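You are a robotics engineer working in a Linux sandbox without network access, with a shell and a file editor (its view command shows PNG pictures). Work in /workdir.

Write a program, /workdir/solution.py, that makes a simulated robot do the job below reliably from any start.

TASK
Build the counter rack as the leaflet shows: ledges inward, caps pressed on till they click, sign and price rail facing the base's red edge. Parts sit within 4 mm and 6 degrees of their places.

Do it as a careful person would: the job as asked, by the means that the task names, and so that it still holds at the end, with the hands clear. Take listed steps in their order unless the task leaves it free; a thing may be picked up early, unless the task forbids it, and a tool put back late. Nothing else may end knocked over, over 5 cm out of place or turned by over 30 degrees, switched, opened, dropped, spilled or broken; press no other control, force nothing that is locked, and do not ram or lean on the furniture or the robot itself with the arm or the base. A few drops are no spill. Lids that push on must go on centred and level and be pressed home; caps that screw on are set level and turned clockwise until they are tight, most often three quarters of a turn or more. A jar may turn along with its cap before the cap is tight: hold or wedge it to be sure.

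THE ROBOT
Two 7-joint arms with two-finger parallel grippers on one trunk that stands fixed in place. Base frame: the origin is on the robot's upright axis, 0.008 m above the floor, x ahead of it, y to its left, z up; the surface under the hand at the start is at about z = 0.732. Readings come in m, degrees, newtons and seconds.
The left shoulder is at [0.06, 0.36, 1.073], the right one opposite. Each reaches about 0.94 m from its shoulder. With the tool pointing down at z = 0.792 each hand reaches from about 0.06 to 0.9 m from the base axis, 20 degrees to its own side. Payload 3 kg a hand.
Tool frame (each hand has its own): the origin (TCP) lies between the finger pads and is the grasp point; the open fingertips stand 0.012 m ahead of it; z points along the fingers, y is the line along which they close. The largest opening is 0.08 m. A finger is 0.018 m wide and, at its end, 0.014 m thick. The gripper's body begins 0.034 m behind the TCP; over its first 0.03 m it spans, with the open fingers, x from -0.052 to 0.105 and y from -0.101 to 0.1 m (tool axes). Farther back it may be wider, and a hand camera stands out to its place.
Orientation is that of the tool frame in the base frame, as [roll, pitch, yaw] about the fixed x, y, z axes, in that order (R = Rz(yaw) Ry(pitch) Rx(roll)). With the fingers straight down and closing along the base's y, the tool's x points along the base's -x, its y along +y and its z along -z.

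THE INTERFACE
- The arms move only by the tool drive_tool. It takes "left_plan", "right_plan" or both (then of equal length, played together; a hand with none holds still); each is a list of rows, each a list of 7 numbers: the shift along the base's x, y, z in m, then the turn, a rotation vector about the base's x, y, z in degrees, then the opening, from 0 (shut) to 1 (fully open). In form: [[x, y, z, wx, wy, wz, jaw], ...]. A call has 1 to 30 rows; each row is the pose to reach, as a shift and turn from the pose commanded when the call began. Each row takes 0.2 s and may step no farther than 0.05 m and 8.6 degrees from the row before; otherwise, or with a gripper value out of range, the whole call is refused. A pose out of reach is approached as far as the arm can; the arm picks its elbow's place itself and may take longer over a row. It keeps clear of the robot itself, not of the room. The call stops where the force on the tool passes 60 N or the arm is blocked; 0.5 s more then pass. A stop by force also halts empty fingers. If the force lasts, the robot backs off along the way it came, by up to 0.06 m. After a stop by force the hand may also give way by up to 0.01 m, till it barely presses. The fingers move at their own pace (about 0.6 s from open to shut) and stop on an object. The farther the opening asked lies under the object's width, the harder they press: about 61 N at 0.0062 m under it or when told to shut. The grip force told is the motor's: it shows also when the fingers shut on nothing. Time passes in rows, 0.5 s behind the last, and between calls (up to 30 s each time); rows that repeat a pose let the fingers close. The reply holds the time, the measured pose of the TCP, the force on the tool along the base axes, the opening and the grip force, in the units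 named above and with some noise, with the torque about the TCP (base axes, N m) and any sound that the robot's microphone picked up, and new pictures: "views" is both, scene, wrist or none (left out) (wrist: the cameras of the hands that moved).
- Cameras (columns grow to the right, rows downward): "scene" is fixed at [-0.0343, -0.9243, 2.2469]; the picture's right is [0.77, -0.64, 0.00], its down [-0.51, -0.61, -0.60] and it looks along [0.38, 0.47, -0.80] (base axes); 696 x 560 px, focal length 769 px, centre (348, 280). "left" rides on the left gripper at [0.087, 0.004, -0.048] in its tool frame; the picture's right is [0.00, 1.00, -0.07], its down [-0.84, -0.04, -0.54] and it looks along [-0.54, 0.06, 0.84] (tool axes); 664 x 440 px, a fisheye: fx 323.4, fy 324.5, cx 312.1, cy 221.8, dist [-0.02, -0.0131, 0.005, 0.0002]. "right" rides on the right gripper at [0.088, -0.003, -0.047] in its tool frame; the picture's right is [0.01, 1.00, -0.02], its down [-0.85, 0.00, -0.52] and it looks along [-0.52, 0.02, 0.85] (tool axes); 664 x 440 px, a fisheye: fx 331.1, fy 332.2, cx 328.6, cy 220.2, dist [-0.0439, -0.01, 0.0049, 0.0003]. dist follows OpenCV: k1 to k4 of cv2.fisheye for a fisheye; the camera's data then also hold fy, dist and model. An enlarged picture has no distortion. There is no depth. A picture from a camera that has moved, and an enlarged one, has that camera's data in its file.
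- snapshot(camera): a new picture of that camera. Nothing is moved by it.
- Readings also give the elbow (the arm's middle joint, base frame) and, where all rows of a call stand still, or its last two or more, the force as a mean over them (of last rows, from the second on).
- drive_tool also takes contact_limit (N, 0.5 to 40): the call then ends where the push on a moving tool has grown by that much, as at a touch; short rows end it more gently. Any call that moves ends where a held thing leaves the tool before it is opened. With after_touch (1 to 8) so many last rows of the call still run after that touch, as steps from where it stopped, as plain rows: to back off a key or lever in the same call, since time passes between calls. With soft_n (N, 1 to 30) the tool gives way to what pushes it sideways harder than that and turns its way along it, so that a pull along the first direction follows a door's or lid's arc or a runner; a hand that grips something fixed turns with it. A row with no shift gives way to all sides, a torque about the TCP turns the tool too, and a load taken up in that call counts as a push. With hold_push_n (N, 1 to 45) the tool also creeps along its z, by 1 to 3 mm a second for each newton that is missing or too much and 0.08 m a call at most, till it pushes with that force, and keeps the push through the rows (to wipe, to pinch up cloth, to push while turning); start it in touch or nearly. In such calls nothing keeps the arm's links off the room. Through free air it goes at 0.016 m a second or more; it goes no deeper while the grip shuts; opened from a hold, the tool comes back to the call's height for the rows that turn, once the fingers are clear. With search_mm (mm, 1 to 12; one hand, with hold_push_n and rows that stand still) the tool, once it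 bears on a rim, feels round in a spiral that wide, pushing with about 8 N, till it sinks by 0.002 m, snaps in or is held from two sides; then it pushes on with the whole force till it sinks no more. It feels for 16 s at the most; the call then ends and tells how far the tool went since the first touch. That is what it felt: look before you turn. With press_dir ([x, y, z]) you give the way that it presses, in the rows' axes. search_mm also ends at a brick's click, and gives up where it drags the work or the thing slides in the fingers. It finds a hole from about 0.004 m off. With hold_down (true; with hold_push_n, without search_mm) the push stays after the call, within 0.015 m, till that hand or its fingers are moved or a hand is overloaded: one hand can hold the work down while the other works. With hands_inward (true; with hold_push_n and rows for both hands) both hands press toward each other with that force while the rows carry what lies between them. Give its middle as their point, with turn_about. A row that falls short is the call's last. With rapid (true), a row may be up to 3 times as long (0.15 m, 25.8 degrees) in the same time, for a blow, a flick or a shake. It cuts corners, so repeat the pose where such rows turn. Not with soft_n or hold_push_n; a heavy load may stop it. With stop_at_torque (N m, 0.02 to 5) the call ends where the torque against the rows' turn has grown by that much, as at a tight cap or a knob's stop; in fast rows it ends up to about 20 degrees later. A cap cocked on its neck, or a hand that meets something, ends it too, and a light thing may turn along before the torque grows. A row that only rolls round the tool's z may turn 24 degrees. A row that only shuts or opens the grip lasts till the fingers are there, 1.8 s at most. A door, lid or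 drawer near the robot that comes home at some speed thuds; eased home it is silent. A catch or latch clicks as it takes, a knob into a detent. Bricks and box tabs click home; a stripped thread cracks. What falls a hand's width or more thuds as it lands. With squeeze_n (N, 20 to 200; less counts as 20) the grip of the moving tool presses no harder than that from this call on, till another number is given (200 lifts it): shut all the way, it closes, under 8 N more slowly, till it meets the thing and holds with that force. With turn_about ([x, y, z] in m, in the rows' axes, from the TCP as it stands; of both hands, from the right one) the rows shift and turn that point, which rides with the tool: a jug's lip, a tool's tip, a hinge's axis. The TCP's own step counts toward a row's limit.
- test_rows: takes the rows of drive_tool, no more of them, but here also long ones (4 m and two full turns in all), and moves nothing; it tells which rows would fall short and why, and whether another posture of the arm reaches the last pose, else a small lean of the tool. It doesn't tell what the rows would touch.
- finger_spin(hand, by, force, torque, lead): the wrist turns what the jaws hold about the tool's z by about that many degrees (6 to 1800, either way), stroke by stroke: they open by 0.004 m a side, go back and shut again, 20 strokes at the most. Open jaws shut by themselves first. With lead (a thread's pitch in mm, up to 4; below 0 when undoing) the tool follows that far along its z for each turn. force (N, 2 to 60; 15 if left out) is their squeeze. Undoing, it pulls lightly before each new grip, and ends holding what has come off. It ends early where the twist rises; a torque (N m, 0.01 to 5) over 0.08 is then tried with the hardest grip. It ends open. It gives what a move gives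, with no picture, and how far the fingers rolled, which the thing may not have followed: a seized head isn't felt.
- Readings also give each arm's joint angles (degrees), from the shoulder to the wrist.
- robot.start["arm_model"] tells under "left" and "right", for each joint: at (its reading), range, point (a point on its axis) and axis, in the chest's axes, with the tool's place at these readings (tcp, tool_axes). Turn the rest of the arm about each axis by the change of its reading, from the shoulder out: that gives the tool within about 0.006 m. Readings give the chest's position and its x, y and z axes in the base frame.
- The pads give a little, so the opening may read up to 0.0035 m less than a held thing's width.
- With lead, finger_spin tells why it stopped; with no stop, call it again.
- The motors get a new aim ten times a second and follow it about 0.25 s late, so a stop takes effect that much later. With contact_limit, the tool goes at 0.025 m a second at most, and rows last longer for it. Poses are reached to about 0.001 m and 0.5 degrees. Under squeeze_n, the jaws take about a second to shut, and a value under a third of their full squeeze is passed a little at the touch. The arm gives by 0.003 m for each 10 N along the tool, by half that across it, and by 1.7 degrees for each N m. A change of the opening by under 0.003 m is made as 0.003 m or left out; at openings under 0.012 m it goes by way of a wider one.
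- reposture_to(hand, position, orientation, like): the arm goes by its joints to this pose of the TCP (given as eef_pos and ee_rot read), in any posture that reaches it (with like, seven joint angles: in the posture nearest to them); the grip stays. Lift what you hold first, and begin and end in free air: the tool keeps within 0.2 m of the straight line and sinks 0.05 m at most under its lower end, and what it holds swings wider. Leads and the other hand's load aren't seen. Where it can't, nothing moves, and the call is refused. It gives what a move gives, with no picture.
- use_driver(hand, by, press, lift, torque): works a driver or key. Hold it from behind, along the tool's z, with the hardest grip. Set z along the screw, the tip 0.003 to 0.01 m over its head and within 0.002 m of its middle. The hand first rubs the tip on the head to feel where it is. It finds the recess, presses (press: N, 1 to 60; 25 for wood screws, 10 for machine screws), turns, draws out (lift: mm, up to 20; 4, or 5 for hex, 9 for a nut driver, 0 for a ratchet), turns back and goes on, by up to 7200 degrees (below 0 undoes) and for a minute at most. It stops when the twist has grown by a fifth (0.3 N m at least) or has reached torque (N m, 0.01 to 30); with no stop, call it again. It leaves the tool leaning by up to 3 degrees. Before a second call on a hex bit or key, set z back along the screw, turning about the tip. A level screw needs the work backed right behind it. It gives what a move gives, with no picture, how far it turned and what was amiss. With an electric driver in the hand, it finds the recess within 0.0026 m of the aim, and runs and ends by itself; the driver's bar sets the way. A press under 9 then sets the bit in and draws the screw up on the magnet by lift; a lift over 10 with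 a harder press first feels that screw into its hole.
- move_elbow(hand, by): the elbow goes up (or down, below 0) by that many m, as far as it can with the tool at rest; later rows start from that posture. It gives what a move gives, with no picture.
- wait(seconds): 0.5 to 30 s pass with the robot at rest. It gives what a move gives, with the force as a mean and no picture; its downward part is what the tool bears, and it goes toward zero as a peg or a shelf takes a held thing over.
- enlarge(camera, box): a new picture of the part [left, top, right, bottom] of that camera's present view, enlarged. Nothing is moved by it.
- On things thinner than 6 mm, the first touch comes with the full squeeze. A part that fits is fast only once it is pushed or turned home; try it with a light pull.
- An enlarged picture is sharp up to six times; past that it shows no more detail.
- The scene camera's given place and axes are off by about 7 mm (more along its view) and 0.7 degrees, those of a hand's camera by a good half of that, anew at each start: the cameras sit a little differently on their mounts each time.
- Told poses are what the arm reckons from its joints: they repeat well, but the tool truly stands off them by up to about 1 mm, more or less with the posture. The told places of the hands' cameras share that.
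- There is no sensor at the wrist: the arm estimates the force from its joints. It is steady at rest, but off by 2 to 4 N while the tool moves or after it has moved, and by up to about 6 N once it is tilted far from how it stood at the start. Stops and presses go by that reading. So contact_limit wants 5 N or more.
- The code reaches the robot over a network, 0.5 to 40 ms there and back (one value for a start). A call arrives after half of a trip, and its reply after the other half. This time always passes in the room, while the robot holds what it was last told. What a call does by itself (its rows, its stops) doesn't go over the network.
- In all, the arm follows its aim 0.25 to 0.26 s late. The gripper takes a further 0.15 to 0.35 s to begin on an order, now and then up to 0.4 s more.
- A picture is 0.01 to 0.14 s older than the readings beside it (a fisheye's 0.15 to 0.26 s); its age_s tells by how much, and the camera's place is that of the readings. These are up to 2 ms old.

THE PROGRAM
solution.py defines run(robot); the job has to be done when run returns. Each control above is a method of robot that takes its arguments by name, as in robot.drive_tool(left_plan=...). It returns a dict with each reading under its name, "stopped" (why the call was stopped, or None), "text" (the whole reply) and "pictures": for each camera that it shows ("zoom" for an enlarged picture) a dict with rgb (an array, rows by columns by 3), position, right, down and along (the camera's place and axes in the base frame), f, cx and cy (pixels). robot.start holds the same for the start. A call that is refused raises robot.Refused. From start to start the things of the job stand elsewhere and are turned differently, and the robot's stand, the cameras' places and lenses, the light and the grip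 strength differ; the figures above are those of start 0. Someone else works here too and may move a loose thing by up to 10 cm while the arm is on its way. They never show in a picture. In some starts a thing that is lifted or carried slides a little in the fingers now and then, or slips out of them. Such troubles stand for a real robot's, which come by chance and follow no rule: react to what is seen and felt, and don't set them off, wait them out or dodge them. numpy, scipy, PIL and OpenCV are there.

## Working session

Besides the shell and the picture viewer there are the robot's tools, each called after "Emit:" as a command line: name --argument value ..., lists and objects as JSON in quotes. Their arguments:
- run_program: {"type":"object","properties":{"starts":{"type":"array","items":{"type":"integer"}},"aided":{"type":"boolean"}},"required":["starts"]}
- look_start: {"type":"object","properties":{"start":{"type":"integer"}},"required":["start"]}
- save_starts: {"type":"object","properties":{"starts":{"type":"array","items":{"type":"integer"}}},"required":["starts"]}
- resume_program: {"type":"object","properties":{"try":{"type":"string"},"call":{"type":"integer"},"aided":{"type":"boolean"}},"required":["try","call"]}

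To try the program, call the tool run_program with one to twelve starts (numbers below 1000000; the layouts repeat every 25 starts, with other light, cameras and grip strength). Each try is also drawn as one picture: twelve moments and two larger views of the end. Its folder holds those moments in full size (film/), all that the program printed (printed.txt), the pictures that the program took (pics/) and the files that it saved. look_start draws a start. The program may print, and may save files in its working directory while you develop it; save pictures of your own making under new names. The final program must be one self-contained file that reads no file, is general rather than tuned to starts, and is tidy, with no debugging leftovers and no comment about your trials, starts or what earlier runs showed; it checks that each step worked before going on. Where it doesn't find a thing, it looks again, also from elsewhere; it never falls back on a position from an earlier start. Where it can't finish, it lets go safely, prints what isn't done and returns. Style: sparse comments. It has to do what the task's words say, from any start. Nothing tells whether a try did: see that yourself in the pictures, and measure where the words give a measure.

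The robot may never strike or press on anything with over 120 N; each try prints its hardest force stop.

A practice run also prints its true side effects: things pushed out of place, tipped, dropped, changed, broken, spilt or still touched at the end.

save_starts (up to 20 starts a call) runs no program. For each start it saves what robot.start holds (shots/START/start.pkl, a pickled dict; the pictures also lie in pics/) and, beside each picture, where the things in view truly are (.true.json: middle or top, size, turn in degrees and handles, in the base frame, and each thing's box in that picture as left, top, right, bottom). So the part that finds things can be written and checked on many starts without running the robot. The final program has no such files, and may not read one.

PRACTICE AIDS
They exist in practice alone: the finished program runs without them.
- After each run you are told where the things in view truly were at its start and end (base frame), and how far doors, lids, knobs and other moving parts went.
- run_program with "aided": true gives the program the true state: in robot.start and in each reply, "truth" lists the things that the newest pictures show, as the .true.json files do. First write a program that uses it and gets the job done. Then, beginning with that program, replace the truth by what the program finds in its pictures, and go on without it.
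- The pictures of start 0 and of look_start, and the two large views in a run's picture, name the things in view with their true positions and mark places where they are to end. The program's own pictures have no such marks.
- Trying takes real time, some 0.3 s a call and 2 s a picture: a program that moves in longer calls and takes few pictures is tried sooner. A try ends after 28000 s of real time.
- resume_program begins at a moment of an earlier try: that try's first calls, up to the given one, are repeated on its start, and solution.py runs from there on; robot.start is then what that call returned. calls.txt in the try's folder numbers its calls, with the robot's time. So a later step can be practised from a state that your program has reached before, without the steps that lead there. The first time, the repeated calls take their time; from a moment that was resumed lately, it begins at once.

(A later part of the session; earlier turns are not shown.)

Emit:
run_program --starts '[301,307,308,309,310,311,312]'

```text
start 301: the program ran to its end; ended at 1837 s after 1233 calls; force stops 0; side effects: none; picture: runs/043_start301/film.png
truly, at the start (base frame, m): shelf board middle [0.671, 0.491, 0.763], turned 7.0 degrees; yellow header sign middle [0.936, 0.374, 0.796], turned 70.0 degrees; green price rail middle [0.89, 0.391, 0.777], turned 70.0 degrees; shelf board middle [0.641, 0.312, 0.763], turned 6.0 degrees; counter rack base middle [0.756, 0.088, 0.767], turned -68.0 degrees; long beam middle [0.624, 0.005, 0.758], turned -85.0 degrees; long beam middle [0.556, 0.02, 0.758], turned -85.0 degrees; short beam middle [0.815, -0.075, 0.758], turned 9.0 degrees; short beam middle [0.805, -0.118, 0.758], turned 2.0 degrees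; short beam middle [0.823, -0.171, 0.758], turned 5.0 degrees; long beam middle [0.661, -0.244, 0.758], turned -93.0 degrees; long beam middle [0.606, -0.217, 0.758], turned -77.0 degrees; short beam middle [0.83, -0.216, 0.758], turned 23.0 degrees; rack post middle [0.846, -0.262, 0.843], turned 117.0 degrees; rack post middle [0.799, -0.286, 0.843], turned 27.0 degrees; rack post middle [0.881, -0.311, 0.843], turned 27.0 degrees
truly, at the end (base frame, m): shelf board middle [0.684, -0.02, 0.824], turned 126.0 degrees; yellow header sign middle [0.738, 0.019, 0.937], turned -54.0 degrees; green price rail middle [0.631, -0.059, 0.918], turned -54.0 degrees; shelf board middle [0.684, -0.02, 0.913], turned 126.0 degrees; counter rack base middle [0.684, -0.02, 0.767], turned -54.0 degrees; long beam middle [0.634, -0.057, 0.816], turned -54.0 degrees; long beam middle [0.634, -0.056, 0.904], turned -54.0 degrees; short beam middle [0.622, 0.067, 0.816], turned -144.0 degrees; short beam middle [0.623, 0.067, 0.905], turned -144.0 degrees; short beam middle [0.747, -0.107, 0.816], turned 36.0 degrees; long beam middle [0.735, 0.017, 0.904], turned 126.0 degrees; long beam middle [0.736, 0.016, 0.816], turned 126.0 degrees; short beam middle [0.747, -0.106, 0.905], turned 36.0 degrees; rack post middle [0.799, -0.07, 0.843], turned 126.0 degrees; rack post middle [0.673, 0.105, 0.843], turned -144.0 degrees; rack post middle [0.696, -0.144, 0.843], turned 36.0 degrees
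                                                                                                                                                                                                                                                                                                                                                                                                                                                                                                                                                                                                                                                                                                                                                                                                                                                                                                                                                                                                                                                                                                                                                                                                                                                                                                                                                                                                                                                                                                                                                                                                                                                                                                                                                                                                                                                                                                                                                                                                                                                                                                                                                                                                                                                                                                                                                                                                                                                                                                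                                                                         
real 1787 cpu 199 mem 418

start 307: the program ran to its end; ended at 1417 s after 1004 calls; force stops 0; side effects: none; picture: runs/043_start307/film.png
truly, at the start (base frame, m): shelf board middle [0.694, 0.421, 0.761], turned -24.0 degrees; yellow header sign middle [0.916, 0.283, 0.793], turned -83.0 degrees; green price rail middle [0.868, 0.277, 0.774], turned -83.0 degrees; shelf board middle [0.678, 0.199, 0.761], turned 3.0 degrees; counter rack base middle [0.785, -0.031, 0.764], turned -82.0 degrees; long beam middle [0.614, 0.006, 0.755], turned -92.0 degrees; long beam middle [0.568, -0.047, 0.755], turned -91.0 degrees; short beam middle [0.796, -0.203, 0.755], turned 17.0 degrees; short beam middle [0.794, -0.253, 0.755], turned 2.0 degrees; short beam middle [0.782, -0.295, 0.755], turned -1.0 degrees; long beam middle [0.643, -0.311, 0.755], turned -80.0 degrees; long beam middle [0.579, -0.281, 0.755], turned -92.0 degrees; short beam middle [0.822, -0.359, 0.755], turned 2.0 degrees; rack post middle [0.79, -0.413, 0.839], turned 125.0 degrees; rack post middle [0.747, -0.443, 0.839], turned 35.0 degrees; rack post middle [0.832, -0.455, 0.839], turned 30.0 degrees
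truly, at the end (base frame, m): shelf board middle [0.659, -0.027, 0.821], turned -82.0 degrees; yellow header sign middle [0.725, -0.017, 0.932], turned -82.0 degrees; green price rail middle [0.594, -0.036, 0.913], turned -82.0 degrees; shelf board middle [0.659, -0.027, 0.908], turned 98.0 degrees; counter rack base middle [0.659, -0.026, 0.764], turned -82.0 degrees; long beam middle [0.721, -0.018, 0.9], turned 98.0 degrees; long beam middle [0.599, -0.035, 0.9], turned -82.0 degrees; short beam middle [0.675, -0.131, 0.9], turned 8.0 degrees; short beam middle [0.674, -0.131, 0.813], turned 8.0 degrees; short beam middle [0.646, 0.078, 0.813], turned -172.0 degrees; long beam middle [0.598, -0.034, 0.813], turned -82.0 degrees; long beam middle [0.722, -0.019, 0.813], turned 98.0 degrees; short beam middle [0.647, 0.078, 0.9], turned -172.0 degrees; rack post middle [0.584, 0.07, 0.839], turned -82.0 degrees; rack post middle [0.708, 0.088, 0.839], turned -172.0 degrees; rack post middle [0.736, -0.123, 0.839], turned 98.0 degrees
                                                                                                                                                                                                                                                                                                                                                                                                                                                                                                                                                                                                                                                                                                                                                                                                                                                                                                                                                                                                                                                                                                                                                                                                                                                                                                                                                                                                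                                                                                                                                                                                                                                                                                                                                                                                                                                                                                                                                                                                                                                                                                                                                                                                                                                                                                                                                                                                                                                                                                                                                                                         
real 1404 cpu 136 mem 422

start 308: the program ran to its end; ended at 2030 s after 1361 calls; force stops 0; side effects: none; picture: runs/043_start308/film.png
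truly, at the start (base frame, m): shelf board middle [0.687, 0.369, 0.754], turned 15.0 degrees; yellow header sign middle [0.909, 0.225, 0.786], turned 91.0 degrees; green price rail middle [0.862, 0.224, 0.767], turned 91.0 degrees; shelf board middle [0.659, 0.194, 0.754], turned 0.0 degrees; counter rack base middle [0.782, -0.029, 0.758], turned -94.0 degrees; long beam middle [0.648, -0.057, 0.749], turned -94.0 degrees; long beam middle [0.568, -0.065, 0.749], turned -88.0 degrees; short beam middle [0.747, -0.185, 0.749], turned 0.0 degrees; short beam middle [0.773, -0.245, 0.749], turned 2.0 degrees; short beam middle [0.76, -0.324, 0.749], turned -12.0 degrees; long beam middle [0.623, -0.331, 0.749], turned -100.0 degrees; long beam middle [0.569, -0.344, 0.749], turned -98.0 degrees; short beam middle [0.888, -0.309, 0.749], turned 1.0 degrees; rack post middle [0.815, -0.445, 0.831], turned 71.0 degrees; rack post middle [0.767, -0.428, 0.831], turned -19.0 degrees; rack post middle [0.805, -0.501, 0.831], turned -15.0 degrees
truly, at the end (base frame, m): shelf board middle [0.66, -0.03, 0.813], turned -94.0 degrees; yellow header sign middle [0.723, -0.035, 0.922], turned -94.0 degrees; green price rail middle [0.596, -0.026, 0.903], turned -94.0 degrees; shelf board middle [0.66, -0.031, 0.898], turned 86.0 degrees; counter rack base middle [0.66, -0.03, 0.758], turned -94.0 degrees; long beam middle [0.72, -0.035, 0.89], turned 86.0 degrees; long beam middle [0.6, -0.026, 0.89], turned -94.0 degrees; short beam middle [0.669, 0.072, 0.89], turned 176.0 degrees; short beam middle [0.668, 0.072, 0.806], turned 176.0 degrees; short beam middle [0.652, -0.133, 0.806], turned -4.0 degrees; long beam middle [0.6, -0.025, 0.805], turned -94.0 degrees;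 long beam middle [0.72, -0.035, 0.805], turned 86.0 degrees; short beam middle [0.652, -0.132, 0.89], turned -4.0 degrees; rack post middle [0.713, -0.138, 0.831], turned 86.0 degrees; rack post middle [0.591, -0.128, 0.831], turned -4.0 degrees; rack post middle [0.607, 0.078, 0.831], turned -94.0 degrees
                                                                                                                                                                                                                                                                                                                                                                                                                                                                                                                                                                                                                                                                                                                                                                                                                                                                                                                                                                                                                                                                                                                                                                                                                                                                                                                                                                                                                                                                                                                                                                                                                                                                                                                                                                                                                                                                                                                                                                                                                                                                                                                                                                           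                                                                                                                                                                                                                                                                                                                                                                                              
real 2014 cpu 250 mem 432

start 309: the program ran to its end; ended at 1548 s after 1087 calls; force stops 0; side effects: none; picture: runs/043_start309/film.png
truly, at the start (base frame, m): shelf board middle [0.677, 0.39, 0.757], turned 4.0 degrees; yellow header sign middle [0.914, 0.327, 0.791], turned -89.0 degrees; green price rail middle [0.863, 0.326, 0.771], turned 91.0 degrees; shelf board middle [0.692, 0.226, 0.757], turned -3.0 degrees; counter rack base middle [0.753, -0.01, 0.761], turned -90.0 degrees; long beam middle [0.614, -0.017, 0.752], turned -99.0 degrees; long beam middle [0.571, -0.031, 0.752], turned -95.0 degrees; short beam middle [0.806, -0.182, 0.752], turned -4.0 degrees; short beam middle [0.799, -0.232, 0.752], turned -5.0 degrees; short beam middle [0.818, -0.283, 0.752], turned 0.0 degrees; long beam middle [0.658, -0.333, 0.752], turned -87.0 degrees; long beam middle [0.603, -0.248, 0.752], turned -107.0 degrees; short beam middle [0.824, -0.325, 0.752], turned -8.0 degrees; rack post middle [0.819, -0.386, 0.84], turned 127.0 degrees; rack post middle [0.775, -0.42, 0.84], turned 37.0 degrees; rack post middle [0.864, -0.429, 0.84], turned 37.0 degrees
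truly, at the end (base frame, m): shelf board middle [0.649, -0.01, 0.821], turned 90.0 degrees; yellow header sign middle [0.719, -0.01, 0.938], turned -90.0 degrees; green price rail middle [0.579, -0.01, 0.918], turned -90.0 degrees; shelf board middle [0.65, -0.01, 0.913], turned -90.0 degrees; counter rack base middle [0.649, -0.01, 0.761], turned -90.0 degrees; long beam middle [0.584, -0.01, 0.904], turned -90.0 degrees; long beam middle [0.715, -0.01, 0.904], turned 90.0 degrees; short beam middle [0.651, 0.101, 0.813], turned 180.0 degrees; short beam middle [0.649, -0.122, 0.813], turned 0.0 degrees; short beam middle [0.649, -0.121, 0.904], turned 0.0 degrees; long beam middle [0.584, -0.01, 0.813], turned -90.0 degrees; long beam middle [0.715, -0.011, 0.812], turned 90.0 degrees; short beam middle [0.65, 0.101, 0.904], turned 180.0 degrees; rack post middle [0.715, -0.122, 0.84], turned 90.0 degrees; rack post middle [0.583, -0.122, 0.84], turned 0.0 degrees; rack post middle [0.716, 0.102, 0.84], turned 180.0 degrees
                                                                                                                                                                                                                                                                                                                                                                                                                                                                                                                                                                                                                                                                                                                                                                                                                                                                                                                                                                                                                                                                                                                                                                                                                                                                                                                                                                                                        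                                                                                                                                                                                                                                                                                                                                                                                                                                                                                                                                                                                                                                                                                                                                                                                                                                                                                                                                                                                                                                                                                                                                                                 
real 1557 cpu 145 mem 411

start 310: the program ran to its end; ended at 1475 s after 1034 calls; force stops 0; side effects: none; picture: runs/043_start310/film.png
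truly, at the start (base frame, m): shelf board middle [0.735, 0.407, 0.754], turned -20.0 degrees; yellow header sign middle [0.942, 0.259, 0.786], turned -122.0 degrees; green price rail middle [0.901, 0.285, 0.767], turned -122.0 degrees; shelf board middle [0.701, 0.227, 0.754], turned -1.0 degrees; counter rack base middle [0.756, -0.037, 0.757], turned -83.0 degrees; long beam middle [0.612, -0.009, 0.748], turned -91.0 degrees; long beam middle [0.569, -0.045, 0.748], turned -92.0 degrees; short beam middle [0.805, -0.194, 0.748], turned 2.0 degrees; short beam middle [0.797, -0.226, 0.748], turned 2.0 degrees; short beam middle [0.779, -0.281, 0.748], turned 15.0 degrees; long beam middle [0.64, -0.281, 0.748], turned -100.0 degrees; long beam middle [0.564, -0.336, 0.748], turned -89.0 degrees; short beam middle [0.837, -0.318, 0.748], turned 5.0 degrees; rack post middle [0.817, -0.386, 0.832], turned 90.0 degrees; rack post middle [0.764, -0.386, 0.832], turned 0.0 degrees; rack post middle [0.826, -0.444, 0.832], turned 0.0 degrees
truly, at the end (base frame, m): shelf board middle [0.65, -0.015, 0.901], turned -82.0 degrees; yellow header sign middle [0.715, -0.007, 0.925], turned -83.0 degrees; green price rail middle [0.585, -0.024, 0.906], turned -83.0 degrees; shelf board middle [0.65, -0.015, 0.814], turned -82.0 degrees; counter rack base middle [0.65, -0.015, 0.757], turned -83.0 degrees; long beam middle [0.589, -0.023, 0.893], turned -83.0 degrees; long beam middle [0.712, -0.007, 0.893], turned 97.0 degrees; short beam middle [0.637, 0.09, 0.806], turned -173.0 degrees; short beam middle [0.664, -0.119, 0.893], turned 7.0 degrees; short beam middle [0.664, -0.119, 0.806], turned 7.0 degrees; long beam middle [0.712, -0.007, 0.806], turned 97.0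 degrees; long beam middle [0.589, -0.023, 0.806], turned -83.0 degrees; short beam middle [0.638, 0.089, 0.893], turned -172.0 degrees; rack post middle [0.699, 0.098, 0.832], turned -172.0 degrees; rack post middle [0.575, 0.082, 0.832], turned -83.0 degrees; rack post middle [0.602, -0.128, 0.832], turned 7.0 degrees
                                                                                                                                                                                                                                                                                                                                                                                                                                                                                                                                                                                                                                                                                                                                                                                                                                                                                                                                                                                                                                                                                                                                                                                                                                                                                                                                                                                                                                                                                                                                                                                                                                                                                                                                                                                                                                                                                                                                                                                                                                                                                                                                                              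                                                                                                                                                                                                                                                                                                                                                                                                           
real 1490 cpu 128 mem 439

start 311: the program ran to its end; ended at 1645 s after 1106 calls; force stops 0; side effects: none; picture: runs/043_start311/film.png
truly, at the start (base frame, m): shelf board middle [0.718, 0.4, 0.765], turned -42.0 degrees; yellow header sign middle [0.931, 0.236, 0.799], turned 108.0 degrees; green price rail middle [0.883, 0.22, 0.779], turned 108.0 degrees; shelf board middle [0.672, 0.209, 0.765], turned -8.0 degrees; counter rack base middle [0.767, -0.049, 0.769], turned -87.0 degrees; long beam middle [0.612, -0.114, 0.76], turned -103.0 degrees; long beam middle [0.574, 0.006, 0.76], turned -85.0 degrees; short beam middle [0.783, -0.226, 0.76], turned 10.0 degrees; short beam middle [0.772, -0.287, 0.76], turned -11.0 degrees; short beam middle [0.767, -0.331, 0.76], turned 3.0 degrees; long beam middle [0.587, -0.369, 0.76], turned -95.0 degrees; long beam middle [0.534, -0.336, 0.76], turned -101.0 degrees; short beam middle [0.791, -0.368, 0.76], turned 2.0 degrees; rack post middle [0.845, -0.427, 0.847], turned 106.0 degrees; rack post middle [0.793, -0.442, 0.847], turned 16.0 degrees; rack post middle [0.872, -0.483, 0.847], turned 16.0 degrees
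truly, at the end (base frame, m): shelf board middle [0.65, -0.049, 0.829], turned -87.0 degrees; yellow header sign middle [0.719, -0.046, 0.945], turned -87.0 degrees; green price rail middle [0.581, -0.054, 0.925], turned -87.0 degrees; shelf board middle [0.65, -0.05, 0.92], turned -87.0 degrees; counter rack base middle [0.65, -0.05, 0.769], turned -87.0 degrees; long beam middle [0.586, -0.053, 0.82], turned -87.0 degrees; long beam middle [0.586, -0.053, 0.911], turned -87.0 degrees; short beam middle [0.645, 0.06, 0.911], turned -177.0 degrees; short beam middle [0.645, 0.061, 0.82], turned -177.0 degrees; short beam middle [0.657, -0.16, 0.82], turned 3.0 degrees; long beam middle [0.716, -0.046, 0.911], turned 93.0 degrees; long beam middle [0.716, -0.047, 0.82], turned 93.0 degrees; short beam middle [0.657, -0.16, 0.911], turned 3.0 degrees; rack post middle [0.71, 0.065, 0.847], turned -177.0 degrees; rack post middle [0.591, -0.164, 0.847], turned 3.0 degrees; rack post middle [0.723, -0.157, 0.847], turned 93.0 degrees
                                                                                                                                                                                                                                                                                                                                                                                                                                                                                                                                                                                                                                                                                                                                                                                                                                                                                                                                                                                                                                                                                                                                                                                                                                                                                                                                                                                                     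                                                                                                                                                                                                                                                                                                                                                                                                                                                                                                                                                                                                                                                                                                                                                                                                                                                                                                                                                                                                                                                                                                                                                                    
real 1679 cpu 158 mem 405

start 312: the program ran to its end; ended at 584 s after 409 calls; force stops 0; side effects: none; picture: runs/043_start312/film.png
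truly, at the start (base frame, m): shelf board middle [0.696, 0.385, 0.756], turned -9.0 degrees; yellow header sign middle [0.902, 0.257, 0.789], turned -103.0 degrees; green price rail middle [0.854, 0.267, 0.769], turned -103.0 degrees; shelf board middle [0.684, 0.225, 0.756], turned -4.0 degrees; counter rack base middle [0.76, -0.014, 0.759], turned -81.0 degrees; long beam middle [0.628, -0.05, 0.75], turned -90.0 degrees; long beam middle [0.587, -0.004, 0.75], turned -89.0 degrees; short beam middle [0.778, -0.187, 0.75], turned 10.0 degrees; short beam middle [0.812, -0.254, 0.75], turned 7.0 degrees; short beam middle [0.826, -0.288, 0.75], turned 5.0 degrees; long beam middle [0.627, -0.325, 0.75], turned -81.0 degrees; long beam middle [0.57, -0.347, 0.75], turned -87.0 degrees; short beam middle [0.815, -0.343, 0.75], turned 13.0 degrees; rack post middle [0.92, -0.372, 0.836], turned 101.0 degrees; rack post middle [0.869, -0.384, 0.836], turned 14.0 degrees; rack post middle [0.944, -0.427, 0.836], turned 14.0 degrees
truly, at the end (base frame, m): shelf board middle [0.696, 0.385, 0.756], turned -9.0 degrees; yellow header sign middle [0.902, 0.257, 0.789], turned -103.0 degrees; green price rail middle [0.854, 0.267, 0.769], turned -103.0 degrees; shelf board middle [0.684, 0.225, 0.756], turned -4.0 degrees; counter rack base middle [0.76, -0.014, 0.759], turned -81.0 degrees; long beam middle [0.628, -0.05, 0.75], turned -90.0 degrees; long beam middle [0.587, -0.004, 0.75], turned -89.0 degrees; short beam middle [0.778, -0.187, 0.75], turned 10.0 degrees; short beam middle [0.812, -0.254, 0.75], turned 7.0 degrees; short beam middle [0.826, -0.288, 0.75], turned 5.0 degrees; long beam middle [0.627, -0.325, 0.75], turned -81.0 degrees; long beam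 middle [0.57, -0.347, 0.75], turned -87.0 degrees; short beam middle [0.815, -0.343, 0.75], turned 13.0 degrees; rack post middle [0.92, -0.372, 0.836], turned 101.0 degrees; rack post middle [0.869, -0.384, 0.836], turned 14.0 degrees; rack post middle [0.944, -0.427, 0.836], turned 14.0 degrees
                                                                                                                                                                                                                                                                                                                                                                                                                                                                                                                                                                                                                                                                                                                                                                                                                                                                                                                                                                                                                                                                                                                                                                                                                                                                                                                                                                                                                                                                                                                                                                                                                                                                                                                                                                                                                                                                                                                                                                                                                                                                                                                                                                                     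                                                                                                                                                                                                                                                                                                                                                                                      
real 531 cpu 52 mem 405
```

```bash
cd /workdir; for r in runs/043_*; do echo $r $(grep -c Setback $r/printed.txt) $(grep -h "built\|Not done" $r/printed.txt | cut -c1-100); grep Setback $r/printed.txt | cut -c1-100 | head -9; done; grep -v "^ *$" runs/043_start312/printed.txt | head -70 | cut -c1-200
```

```text
runs/043_start301 3 [1233/244] The rack is built.
[258/47] Setback: a base is not where it was
[312/59] Setback: the rack is not where it was
[1112/223] Setback: a price rail stands otherwise than it seemed
runs/043_start307 2 [1004/206] The rack is built.
[866/179] Setback: a sign stands otherwise than it seemed
[926/191] Setback: a price rail stands otherwise than it seemed
runs/043_start308 4 [1361/294] The rack is built.
[285/80] Setback: a long beam is not where it was
[686/164] Setback: a board slipped out of the fingers
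[826/194] Setback: the right arm stopped on its way (out of reach)
[1178/256] Setback: a sign slipped out of the fingers
runs/043_start309 2 [1087/216] The rack is built.
[922/182] Setback: a sign is not where it was
[1010/201] Setback: a price rail stands otherwise than it seemed
runs/043_start310 1 [1034/207] The rack is built.
[920/186] Setback: a price rail stands otherwise than it seemed
runs/043_start311 3 [1106/224] The rack is built.
[734/153] Setback: the cap 3 jams
[837/171] Setback: the fingers missed a cap
[1031/209] Setback: a price rail stands otherwise than it seemed
runs/043_start312 25 [409/122] Not done: post 1, post 2, post 3, post 4, lower right beam, lower left beam, lower rear be
[96/26] Setback: 'sign'
[107/30] Setback: 'sign'
[120/34] Setback: 'sign'
[133/38] Setback: 'sign'
[146/42] Setback: 'sign'
[159/46] Setback: 'sign'
[172/50] Setback: 'sign'
[185/54] Setback: 'sign'
[198/58] Setback: 'sign'
[74/20]    located base 0.9 [ 0.67 -0.03] 0.75
[74/20]    located board 0.28 [0.69 0.23] 0.73
[74/20]    located board 0.27 [0.69 0.39] 0.62
[74/20]    located board 0.13 [0.87 0.55] 0.45
[74/20]    located board 0.11 [0.97 0.55] 0.43
[74/20]    located post 0.73 [ 0.86 -0.39] 0.79
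[74/20]    located post 0.7 [ 0.92 -0.38] 0.78
[74/20]    located post 0.67 [ 0.88 -0.45] 0.77
[74/20]    located post 0.66 [ 0.94 -0.43] 0.82
[74/20]    located long beam 0.68 [ 0.62 -0.05] 0.96
[74/20]    located long beam 0.66 [ 0.58 -0.  ] 0.92
[74/20]    located long beam 0.62 [ 0.62 -0.33] 0.97
[74/20]    located long beam 0.59 [ 0.57 -0.35] 0.97
[74/20]    located short beam 0.72 [ 0.81 -0.26] 0.93
[74/20]    located short beam 0.71 [ 0.78 -0.19] 0.91
[74/20]    located short beam 0.67 [ 0.83 -0.29] 0.88
[74/20]    located short beam 0.64 [ 0.82 -0.35] 0.88
[74/20]    located board 0.3 [0.69 0.39] 0.72
[74/20]    located board 0.29 [0.68 0.23] 0.79
[74/20]    located cap 0.77 [ 0.71 -0.31] 0.97
[74/20]    located cap 0.77 [ 0.73 -0.41] 0.99
[74/20]    located cap 0.77 [ 0.72 -0.24] 0.98
[74/20]    located cap 0.75 [ 0.68 -0.22] 0.98
[74/20]    located price rail 0.8 [0.85 0.27] 0.76
[74/20]    located sign 0.84 [0.9  0.26] 0.64
[80/22]    confirm post 0.87 [-0.44  0.1 ] 0.44
[80/22]    confirm post 0.84 [0.15 0.19] 1.31
[80/22]    confirm post 0.85 [-0.15  0.18] 0.45
[80/22]    confirm post 0.84 [-0.08  0.04] 0.1
[80/22]    confirm post 0.88 [-0.  0.] 0.0
[80/22]    confirm post 0.84 [0. 0.] 0.04
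[80/22]    confirm post 0.86 [-0.01  0.  ] 0.01
[80/22]    confirm post 0.84 [ 0. -0.] 0.01
[96/26] Setback: 'sign'
[96/26] ^^^^
  File "solution.py", line 1972, in search
    if not self.recognise(views, thing, Chart(spot - 0.3, spot + 0.3, 3 * MM)):
           ~~~~~~~~~~~~~~^^^^^^^^^^^^^^^^^^^^^^^^^^^^^^^^^^^^^^^^^^^^^^^^^^^^^
  File "solution.py", line 1985, in recognise
    worth, seen = hunt(Haze(self.palette, chart, views, thing.kind, known), views, thing, known, hints)
                       ~~~~^^^^^^^^^^^^^^^^^^^^^^^^^^^^^^^^^^^^^^^^^^^^^^^
  File "solution.py", line 972, in __init__
    votes = palette.votes(view, kind, known)
  File "solution.py", line 956, in votes
    wanted, expected = self.likeness(kind.name, colours), np.full(tops.shape, 0.008)
                       ~~~~~~~~~~~~~^^^^^^^^^^^^^^^^^^^^
  File "solution.py", line 950, in likeness
    return (self.trees[name].query(colours, [4], eps=0.3, distance_upper_bound=9)[0][..., 0] + 0.4) ** -3
            ~~~~~~~~~~^^^^^^
KeyError: 'sign'
[107/30] Setback: 'sign'
[107/30] ^^^^
  File "solution.py", line 1972, in search
    if not self.recognise(views, thing, Chart(spot - 0.3, spot + 0.3, 3 * MM)):
           ~~~~~~~~~~~~~~^^^^^^^^^^^^^^^^^^^^^^^^^^^^^^^^^^^^^^^^^^^^^^^^^^^^^
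  File "solution.py", line 1985, in recognise
    worth, seen = hunt(Haze(self.palette, chart, views, thing.kind, known), views, thing, known, hints)
                       ~~~~^^^^^^^^^^^^^^^^^^^^^^^^^^^^^^^^^^^^^^^^^^^^^^^
  File "solution.py", line 972, in __init__
    votes = palette.votes(view, kind, known)
  File "solution.py", line 956, in votes
    wanted, expected = self.likeness(kind.name, colours), np.full(tops.shape, 0.008)
                       ~~~~~~~~~~~~~^^^^^^^^^^^^^^^^^^^^
  File "solution.py", line 950, in likeness
    return (self.trees[name].query(colours, [4], eps=0.3, distance_upper_bound=9)[0][..., 0] + 0.4) ** -3
            ~~~~~~~~~~^^^^^^
KeyError: 'sign'
[120/34] Setback: 'sign'
[120/34] ^^^^
  File "solution.py", line 1972, in search
```

View /workdir/runs/043_start312/film.png

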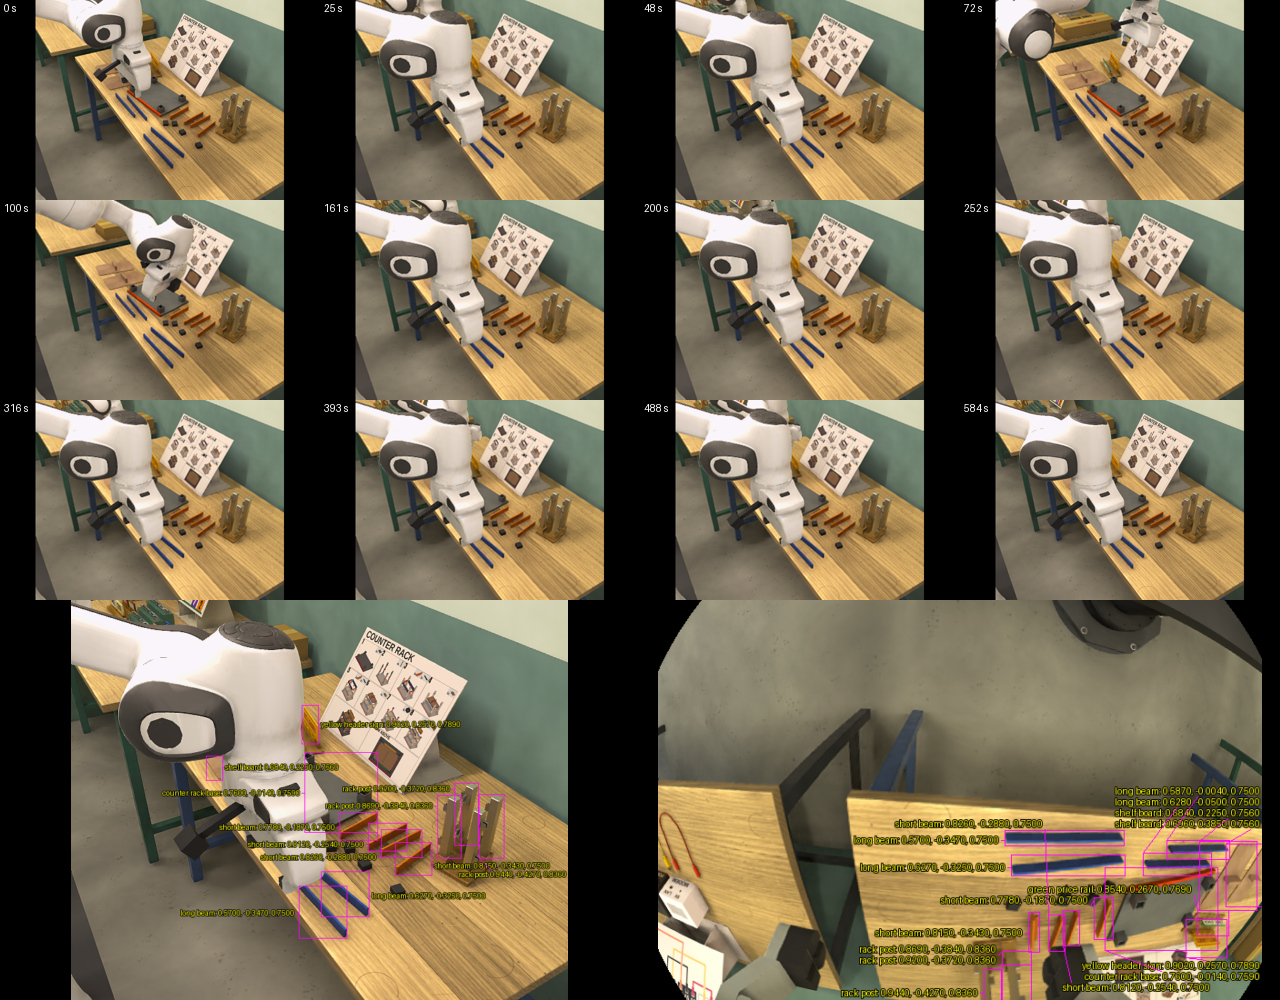

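```bash
cd /workdir && cat src/c_hunt.py src/c_find.py
```

```text
# ---------------------------------------------------------------- finding things that lie anyhow

class Palette:
    """The colours that the things, the bench and the room beyond it have in this light."""

    SHRINK = 3

    def __init__(self, views, things, bench):
        self.bench, samples = bench, defaultdict(list)
        self.woods = {hand: np.median([wood_colour(log_colour(v.rgb[::6, ::6])) for v in views if v.hand == hand], axis=0)
                      for hand in HANDS}
        for view in views:
            colours, layers = self.colours(view), self.layers(view, things)
            tops = np.max(list(layers.values()), axis=0)
            for name, layer in layers.items():
                samples[name].append(colours[ndimage.binary_erosion(layer == tops)])
        samples = {name: np.concatenate(found)[::sum(map(len, found)) // 600 + 1] for name, found in samples.items()}
        # Turned to the light, the rail's label is as white as the leaflet's paper.
        samples[RAIL.name] = [*samples[RAIL.name], *sorted(samples[LEAFLET.name], key=lambda colour: -colour[2])[:40]]
        self.trees = {name: KDTree(found) for name, found in samples.items()}

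    def colours(self, view):
        small = cv2.resize(view.rgb, None, fx=1 / self.SHRINK, fy=1 / self.SHRINK, interpolation=cv2.INTER_AREA)
        return (log_colour(small) - self.woods[view.hand]) / (0.04, 0.05, 0.4)

    def layers(self, view, things, height=np.max):
        """For each kind, a shrunk picture of how high it stands where it should show."""
        shape = np.int32(np.round(view.size[::-1] / self.SHRINK))
        ground = view.on_level(self.SHRINK * np.stack(np.indices(shape)[::-1], axis=-1) + 1, self.bench.level)
        on_bench = (self.bench.margin(ground) > 6 * MM) & (ground[..., 0] < 1.05)
        layers = defaultdict(lambda: np.zeros(shape), bench=on_bench * MM, room=~on_bench * MM)
        pieces = [(thing.kind.name, thing.world(piece)) for thing in things for piece in thing.kind.pieces]
        for name, piece in sorted(pieces, key=lambda k: height(k[1][:, 2])):
            if np.any((piece - view.eye) @ view.pose[:3, 2] > 0.01):
                uv = np.clip((view.project(piece) - 1) / self.SHRINK, -1e4, 1e4)
                cv2.fillConvexPoly(layers[name], cv2.convexHull(np.int32(uv.round())), height(piece[:, 2]))
        return layers

    def likeness(self, name, colours):
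        return (self.trees[name].query(colours, [4], eps=0.3, distance_upper_bound=9)[0][..., 0] + 0.4) ** -3

    def votes(self, view, kind, things):
        """For each pixel: whether it looks more like the kind than like what should show there, and that one's heights."""
        colours, layers = self.colours(view), self.layers(view, [*things, *view.blockers])
        tops, feet = (np.max(list(k.values()), axis=0) for k in (layers, self.layers(view, things, np.min)))
        wanted, expected = self.likeness(kind.name, colours), np.full(tops.shape, 0.008)
        for name, layer in layers.items():
            near = ndimage.binary_dilation(layer, iterations=2)
            expected[near] = np.maximum(expected[near], self.likeness(name, colours[near]))
        return cv2.resize(np.float32(np.dstack([(wanted - expected) / (wanted + expected), tops, feet])), view.size)


class Haze:
    """How much the views speak for a thing of a kind, besides the known ones, at each point over the bench."""

    def __init__(self, palette, chart, views, kind, known):
        self.step, self.level = chart.step, palette.bench.level
        self.low = np.append(chart.low, self.level - chart.step)
        levels = self.low[2] + np.arange(0, 0.27, chart.step)
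        total, count = np.zeros((2, len(levels), *chart.shape), np.float32)
        for view in views:
            votes = palette.votes(view, kind, known)
            for k, z in enumerate(levels):
                laid, valid = chart.draw(view, z, votes)
                vote, top, foot = np.moveaxis(laid, 2, 0)
                valid &= np.where(vote > 0, foot - 2 * MM, top) < z
                total[k] += valid * np.minimum(vote, 2 * vote)
                count[k] += valid
        inner = np.moveaxis((total - 1) / (count + 1), 0, 2)[1:-1, 1:-1, 1:-1]
        self.field = np.pad(inner, 1, constant_values=-2)

    def at(self, points):
        cells = np.clip(np.rint((points - self.low) / self.step).astype(int), 0, np.array(self.field.shape) - 1)
        return self.field[cells[..., 0], cells[..., 1], cells[..., 2]]

    def depth(self, thing):
        return self.at(thing.world(0.95 * thing.kind.skin + 0.05 * thing.kind.centre)).mean()

    def guesses(self, kind, scale, count):
        """Unlike poses in which the thing lies deepest in the haze, found by trial and error."""
        dice = np.random.default_rng(0)
        points = 0.95 * scale * (dice.choice(kind.skin, 70) - kind.centre)
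        cells = np.argwhere(self.field > min(0.5 * self.field.max(), self.field.max() - 0.1))
        places = self.low + self.step * dice.choice(cells, (250, 1))
        attitudes = np.tile(np.eye(3), (250, 1, 1, 1))
        for spread in np.geomspace(2, 0.03, 22):
            turns = Rotation.from_rotvec(spread * dice.normal(size=(30, 3)) * dice.random((30, 3))).as_matrix()
            shifts = dice.normal(size=(30, 3)) * dice.random((30, 1)) * (2 * MM + 0.3 * min(spread, 0.5) * kind.radius)
            places = np.hstack([places, places + shifts])
            attitudes = np.hstack([attitudes, attitudes @ turns])
            worth = self.at(places[:, :, None] + points @ attitudes.swapaxes(2, 3)).mean(2)
            best = np.arange(len(worth))[:, None], worth.argmax(1)[:, None]
            places, attitudes = places[best], attitudes[best]
        found = []
        for k in np.argsort(-worth.max(1)):
            guess = Thing(kind, pose(attitudes[k, 0], places[k, 0]) @ pose(at=-scale * kind.centre), scale)
            if len(found) < count and all(np.abs(guess.corners - other.corners).max() > 0.012 for other in found):
                found.append(guess)
        return found


def lookalikes(thing):
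    """The poses in which the thing fills much the same space."""
    if thing.kind is CAP:
        return [thing.turned(EX, roll) for roll in QUARTERS] + [thing.turned(EY, pitch) for pitch in (90, 270)]
    yaws = QUARTERS if thing.kind is POST else (0, 180)
    upended = [thing.turned(EX, 180)]
    if thing.kind is POST:
        upended.append(thing.moved(thing.frame(z=sum(TIERS) + 11.5) @ turn(EX, 180)))
    return [guess.turned(EZ, yaw) for guess in (thing, *upended) for yaw in yaws]


def at_rest(thing, level):
    """The poses in which the thing would lie flat in much the same place: on the level, if it is that low."""
    found = []
    axes = thing.pose[:3, :3].T
    heading = min(axes, key=lambda axis: abs(axis[2])) if thing.kind is CAP else thing.kind.length @ axes
    for rest, yaw in itertools.product(thing.kind.resting_poses(), QUARTERS if thing.kind is CAP else (0, 180)):
        T = upright(*thing.middle[:2], level, yaw + np.degrees(np.arctan2(heading[1], heading[0])))
        guess = thing.moved(T @ pose(rest[:3, :3], rest[:3, 3] * thing.scale))
        above = thing.centre[2] - guess.centre[2]
        found.append(guess.moved(raised(guess.pose, above * (above > 7 * MM))))
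    return found


ANYHOW = (5, 5, 5, 15, 15, 15)


def hunt(haze, views, thing, known, hints=()):
    """The likeliest pose of a thing in the haze, and how well the views bear it out."""
    kind = thing.kind
    guesses = haze.guesses(kind, thing.scale, 8)
    hints = [hint for hint in map(thing.moved, hints) if haze.depth(hint) > haze.depth(guesses[0]) - 0.5]
    views = best_views(views, guesses[0], known)

    def fitted(guesses, slack=4 * MM, freedom=ANYHOW):
        for guess in guesses:
            guess = guess.moved(guess.pose)
            fit_pose(views, guess, freedom, known, slack)
            yield guess

    def best_of(*guesses):
        return likeliest(views, [k for k in guesses if k.corners[:, 2].min() > haze.level - 4 * MM] or guesses, known)

    _, best = best_of(*fitted(guesses + hints, 6 * MM), *fitted(hints, 1.5 * MM))
    for _ in range(2):
        rolled = [best.turned(kind.length, roll) for roll in (-40, -20, 20, 40)]
        slid = [best.moved(best.pose @ pose(at=by * MM * kind.length)) for by in (-14, -7, 7, 14)]
        jogged = [best.moved(pose(at=by * MM * axis) @ best.pose) for by in (-6, 6) for axis in np.eye(3)]
        flat = at_rest(best, haze.level)
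        _, best = best_of(best, *fitted(lookalikes(best) + rolled + slid + jogged + flat), *fitted(flat, freedom=LEVEL))
    guesses = [best, *fitted(lookalikes(best))]
    worth, best = best_of(*[guess for guess in guesses if faces_right(views, guess, known)] or guesses)
    print('   hunt',kind.name,'%.2f %.2f'%(worth,haze.depth(best)),best.centre,round(tilt_of(best.pose)),'low %.1f'%(1e3*(best.corners[:,2].min()-haze.level)))  #D
    best.pose = raised(best.pose, max(haze.level - best.corners[:, 2].min(), 0))
    return worth + 0.6 * min(haze.depth(best) + 0.2, 0), best


# ---------------------------------------------------------------- finding things

def ramp(value, none, full):
    return np.clip((value - none) / (full - none), 0, 1)


def tint_map(view, tint):
    """How well each pixel has the tint, from 0 to 255."""
    if tint not in view.cache:
        colour = log_colour(cv2.GaussianBlur(view.rgb, (0, 0), 0.7))
        red, blue, _ = np.moveaxis(colour, -1, 0)
        redder, bluer, lighter = np.moveaxis(colour - wood_colour(colour[::6, ::6]), -1, 0)
        neutral = ramp(np.abs(red), 0.35, 0.2) * ramp(np.abs(blue), 0.45, 0.28)
        view.cache[tint] = np.uint8(255 * {
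            "red": lambda: ramp(red, 0.45, 0.7) * ramp(redder, 0.25, 0.5),
            "orange": lambda: ramp(redder - 0.4 * bluer, 0.1, 0.27) * ramp(redder, -0.03, 0.1),
            "yellow": lambda: ramp(bluer, -0.12, -0.4) * ramp(redder, 0.4, 0.2),
            "green": lambda: ramp(red, 0, -0.3) * ramp(blue, 0.1, -0.1),
            "blue": lambda: ramp(blue - red, 0.15, 0.45) * ramp(blue, 0.05, 0.2),
            "black": lambda: neutral * ramp(lighter, -0.15, -0.45),
            "pale": lambda: neutral * ramp(lighter, -0.4, -0.05),
            "brown": lambda: ramp(red - blue, 0.2, 0.35) * ramp(red - blue, 1.9, 1.6),
        }[tint]())
        if tint in ("green", "yellow"):
            view.cache[tint] = cv2.dilate(view.cache[tint], np.ones((int(view.f[0] / 200) * 2 + 1,) * 2))
    return view.cache[tint]


def tint_field(chart, views, z, tint):
    """The share of the views that show the tint at each place of a level."""
    laid = [chart.draw(view, z, tint_map(view, tint)) for view in views]
    return sum(image * valid / 255 for image, valid in laid) / np.maximum(sum(valid * 1.0 for _, valid in laid), 1)


def edge_field(chart, views, z):
    """Edges that the views agree on at a level, as complex numbers with twice their normal's angle."""
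    total, count = 0, 0
    for view in views:
        sigma = 0.4 * chart.step * view.f[0] / max(view.eye[2] - z, 0.1)
        image, valid = chart.draw(view, z, cv2.GaussianBlur(toned(view) / np.float32(100), (0, 0), sigma))
        dx, dy = cv2.Sobel(image, -1, 0, 1), cv2.Sobel(image, -1, 1, 0)
        edges = ((dx + 1j * dy) ** 2).sum(-1)
        valid = ndimage.binary_erosion(valid)
        total, count = total + valid * edges / (np.abs(edges) + 90 ** 2), count + valid * 1.0
    return ndimage.gaussian_filter(total / np.maximum(count, min(len(views), 2)), 0.6)


def rectangles(chart, views, z, size, tint, count):
    """The likeliest places of a level rectangle with this tint, each with its score."""
    member, edges = tint_field(chart, views, z, tint), edge_field(chart, views, z)
    if min(size) > 0.04:
        member = member * ramp(ndimage.uniform_filter(np.abs(edges), 5), 0.2, 0.0)
    half = np.array(size) / 2
    spread = [np.linspace(-k, k, int(np.clip(k / (4 * MM), 1, 7)) * 2 + 1)[1::2] for k in half]
    core = np.array(list(itertools.product(spread[0], spread[1][::3])))
    sides = [[(k, side * half[1]) for k in spread[0]] for side in (-1, 1)]
    sides += [[(side * half[0], k) for k in spread[1]] for side in (-1, 1)]
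    weights = np.repeat(np.sqrt(half) * (-1, 1), 2) / (2 * np.sqrt(half).sum())
    cells = np.argwhere(ndimage.maximum_filter(member, 3 + int(min(half) / chart.step)) > 0.35)
    cells = cells[(cells % (1 + (min(size) > 0.04)) == 0).all(1)]
    score, best = np.zeros(len(cells)), np.zeros(len(cells))

    def read(field, points, angle):
        offsets = np.round(np.array(points) @ turn(EZ, angle)[:2, :2].T / chart.step).astype(int)
        return field.take((cells @ (chart.shape[1], 1))[:, None] + offsets @ (chart.shape[1], 1), mode="clip").mean(1)

    for angle in np.arange(0, 180, np.degrees(1.5 * chart.step / max(half))):
        outline = sum(w * read(edges, side, angle) for w, side in zip(weights, sides))
        value = (0.1 + (outline * np.exp(-2j * np.radians(angle))).real) * read(member, core, angle) ** 2
        best[value > score], score = angle, np.maximum(score, value)
    found = []
    while len(found) < count and score.max(initial=0) > 0.03:
        k = np.argmax(score)
        T = upright(*chart.place(cells[k, ::-1]), 0, best[k])
        found.append((score[k], T))
        score[np.all(np.abs((cells - cells[k]) * chart.step @ T[:2, :2]) < half + 6 * MM, axis=1)] = 0
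    return found


def print_vote(view, thing, others):
    front, faces = unit(thing.middle - view.eye) @ thing.pose[:3, 1], thing.kind.pieces[0][:, 1]
    y = faces.min() if front > 0 else faces.max()
    line = thing.world([(x, y, thing.kind.print_at * MM) for x in np.linspace(-0.06, 0.06, 80)])
    seen = in_sight(view, line, others)
    if seen.sum() <= 40 or abs(front) < 0.25:
        return 0.0
    shade = np.log(sample(view.rgb, view.project(line[seen]))[:, 1] + 12.0)
    return front * (2 * ramp(np.percentile(np.abs(shade[2:] - shade[:-2]), 70), 0.04, 0.11) - 1)


def hollow_vote(view, cap, others):
    inward = unit(cap.centre - view.eye) @ cap.pose[:3, 2]
    end = cap.world([np.array([x, y, 16 * (inward < 0)]) * MM for x, y in itertools.product(range(-7, 8), repeat=2)])
    if abs(inward) < 0.3 or not in_sight(view, end, others).all():
        return 0.0
    dark, light = np.percentile(sample(toned(view), view.project(end)).mean(1), (5, 95))
    return inward * (2 * ramp(light / dark, 1.08, 1.26) - 1)


def ledge_vote(view, beam, others):
    """Goes by colour, as the beam's shadow can have the outline of a ledge."""
    strip = [(x * beam.kind.high[0], y * MM, 3.4 * MM) for x in np.linspace(-0.7, 0.7, 30) for y in (6, 9, 12)]
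    vote = 0.0
    for sign, guess in ((1, beam), (-1, beam.turned(EZ, 180))):
        points = guess.world(strip)
        seen = in_sight(view, points, [*others, guess])
        if seen.sum() < 25:
            return 0.0
        vote += sign * sample(tint_map(view, beam.kind.tint), view.project(points[seen])).mean() / 255
    return vote * (abs(vote) > 0.25)


def faces_right(views, thing, others=()):
    """False if the views show the thing's print, hollow or ledge on the side that should be plain."""
    vote = {CAP: hollow_vote, RAIL: print_vote, SIGN: print_vote, LONG: ledge_vote, SHORT: ledge_vote}.get(thing.kind)
    return not vote or sum(vote(view, thing, [other for other in others if other is not thing]) for view in views) >= 0


def best_views(views, thing, others=(), count=5):
    """The views that show most of the thing."""
    points = thing.world(thing.kind.skin[::len(thing.kind.skin) // 40])
    others = [other for other in others if other is not thing]
    worth = [in_sight(v, points, others).mean() ** 2 * v.f[0] / np.linalg.norm(v.eye - thing.centre) for v in views]
    return [views[k] for k in np.argsort(worth)[::-1][:count] if worth[k] > 0]


def overlap(a, b):
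    if np.linalg.norm(a.centre - b.centre) > a.radius + b.radius:
        return False
    return (b.kind.gaps(b.local(a.world(a.kind.skin))) < 1.5 * MM).mean() > 0.25


def likeliest(views, guesses, others):
    """The support of the guess with most evidence for it, and that guess."""
    if not guesses:
        return 0.0, None
    total, count = np.transpose([edges_found(views, [guess], others) for guess in guesses])
    k = np.argmax(total - 0.55 * count)
    return total[k] / (count[k] + 0.5), guesses[k]


def best_fit(views, guesses, freedom=LEVEL, others=(), slack=4 * MM, about=None):
    for guess in guesses:
        fit_pose(views, guess, freedom, others, slack, about)
    return likeliest(views, [guess for guess in guesses if faces_right(views, guess, others)] or guesses, others)


def locate(chart, views, kind, scale, level, count=1, others=(), least=0.55):
    """Up to `count` things of a kind that stand upright on a level."""
    main = kind.pieces[0] * scale
    size, rest = np.ptp(main, axis=0)[:2], shift(*-main.mean(0)[:2], level)
    yaws = QUARTERS[::1 if np.ptp(size) < MM else 2]
    found, tries = [], 0
    for score, T in rectangles(chart, views, level + main[:, 2].max(), size, kind.tint, count + 20):
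        if tries > count + 5 or len(found) == count and found[-1][0] > score * (0.95 - 0.8 * least):
            break
        known = [*others, *(thing for _, thing in found)]
        guesses = [Thing(kind, T @ turn(EZ, yaw) @ rest, scale) for yaw in yaws[:len(yaws) // len(kind.symmetries)]]
        if any(overlap(guesses[0], other) for other in known):
            continue
        near, tries = best_views(views, guesses[0], known), tries + 1
        jogged = [guess.moved(T @ shift(x * MM, y * MM) @ inv(T) @ guess.pose) for guess in guesses
                  for x, y in ((0, 0), (7, 0), (-7, 0), (0, 4), (0, -4))]
        for guess in jogged:
            fit_pose(near, guess, others=known)
        worth, thing = likeliest(near, [guess for guess in jogged if faces_right(views, guess, known)], known)
        print('   located',kind.name,round(score,2),T[:2,3],round(worth,2))  #D
        if worth > least and not any(overlap(thing, other) for other in known):
            found = sorted([*found, (score * (worth - 0.8 * least), thing)], key=first, reverse=True)[:count]
    return [thing for _, thing in found]


def size_up(views, base, level):
    """Fits the base's place and the scale that all parts share."""
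    for slack in (10 * MM, 2 * MM):
        T, scale = upright(*base.pose[:2, 3], level, yaw_of(base.pose)), base.scale

        def arrange(x):
            base.pose, base.scale = T @ twist([x[0], x[1], 0, 0, 0, x[2]]), scale + x[3]

        fit(best_views(views, base, count=8), [base], arrange, (0.01, 0.01, 0.1, 0.05), slack=slack)


def find_leaflet(views, base):
    """The leaflet's board behind the base: the leaning plane on which the views agree about its print."""
    greys = [np.log(np.float32(view.rgb).mean(2) + 12) for view in views]
    prints = [np.tanh(25 * (cv2.GaussianBlur(grey, (0, 0), 3) - cv2.GaussianBlur(grey, (0, 0), 12))) for grey in greys]

    def lay_out(foot, images):
        chart = Chart((0.04, -0.56), (0.2, 0.56), 4 * MM, foot @ turn(EY, -90))
        shades, valid = map(np.array, zip(*(chart.draw(view, 0, image) for view, image in zip(views, images))))
        return shades * valid, valid, chart.xy[0, :, 1]

    def agreement(foot):
        shades, valid, _ = lay_out(foot, prints)
        return ((shades.sum(0) ** 2 - (shades ** 2).sum(0)) / (valid.sum(0) + 2)).sum()

    foot = max((upright(base.corners[:, 0].max() + x, 0, base.pose[2, 3], yaw) @ turn(EY, 30)
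                for x in np.arange(0.01, 0.22, 5 * MM) for yaw in range(-18, 19, 2)), key=agreement)
    shades, valid, y = lay_out(foot, greys)
    brightness = np.percentile(shades.sum(0) / np.maximum(valid.sum(0), 1), 90, axis=0)
    rise = ndimage.gaussian_filter1d(brightness, 1.5, order=1) * ndimage.binary_erosion(brightness > 0, iterations=8)
    widths = y - y[:, None]
    i, j = np.unravel_index(np.argmax((rise[:, None] - rise) * (np.abs(widths - 0.42) < 0.08)), widths.shape)
    return Thing(LEAFLET, foot @ shift(y=(y[i] + y[j]) / 2), widths[i, j] / 0.42)


def find_bench(views, level, things):
    """The bench top with its near, left and right sides."""
    chart = Chart((0.36, -0.9), (0.85, 0.9), 3 * MM)
    edges = edge_field(chart, views, level)
    used = np.concatenate([thing.corners[:, :2] for thing in things])

    def side(yaw):
        normal = turn(EZ, yaw)[:2, 0]
        start = (used @ normal).max() + 3 * MM
        bins = np.clip((chart.xy @ normal - start) / chart.step + 1, 0, 130).astype(int)
        strength = ndimage.mean((edges * np.exp(-2j * np.radians(yaw))).real, bins, np.arange(1, bins.max() - 1))
        strength[np.bincount(bins.ravel())[1:-2] < 120] = 0
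        return strength.max(), [*normal, start + chart.step * np.argmax(strength > 0.5 * strength.max())]

    yaw = max(np.arange(168, 192, 0.4), key=lambda yaw: side(yaw)[0])
    return Bench(level, [side(yaw + k)[1] for k in (0, 90, -90)])
```

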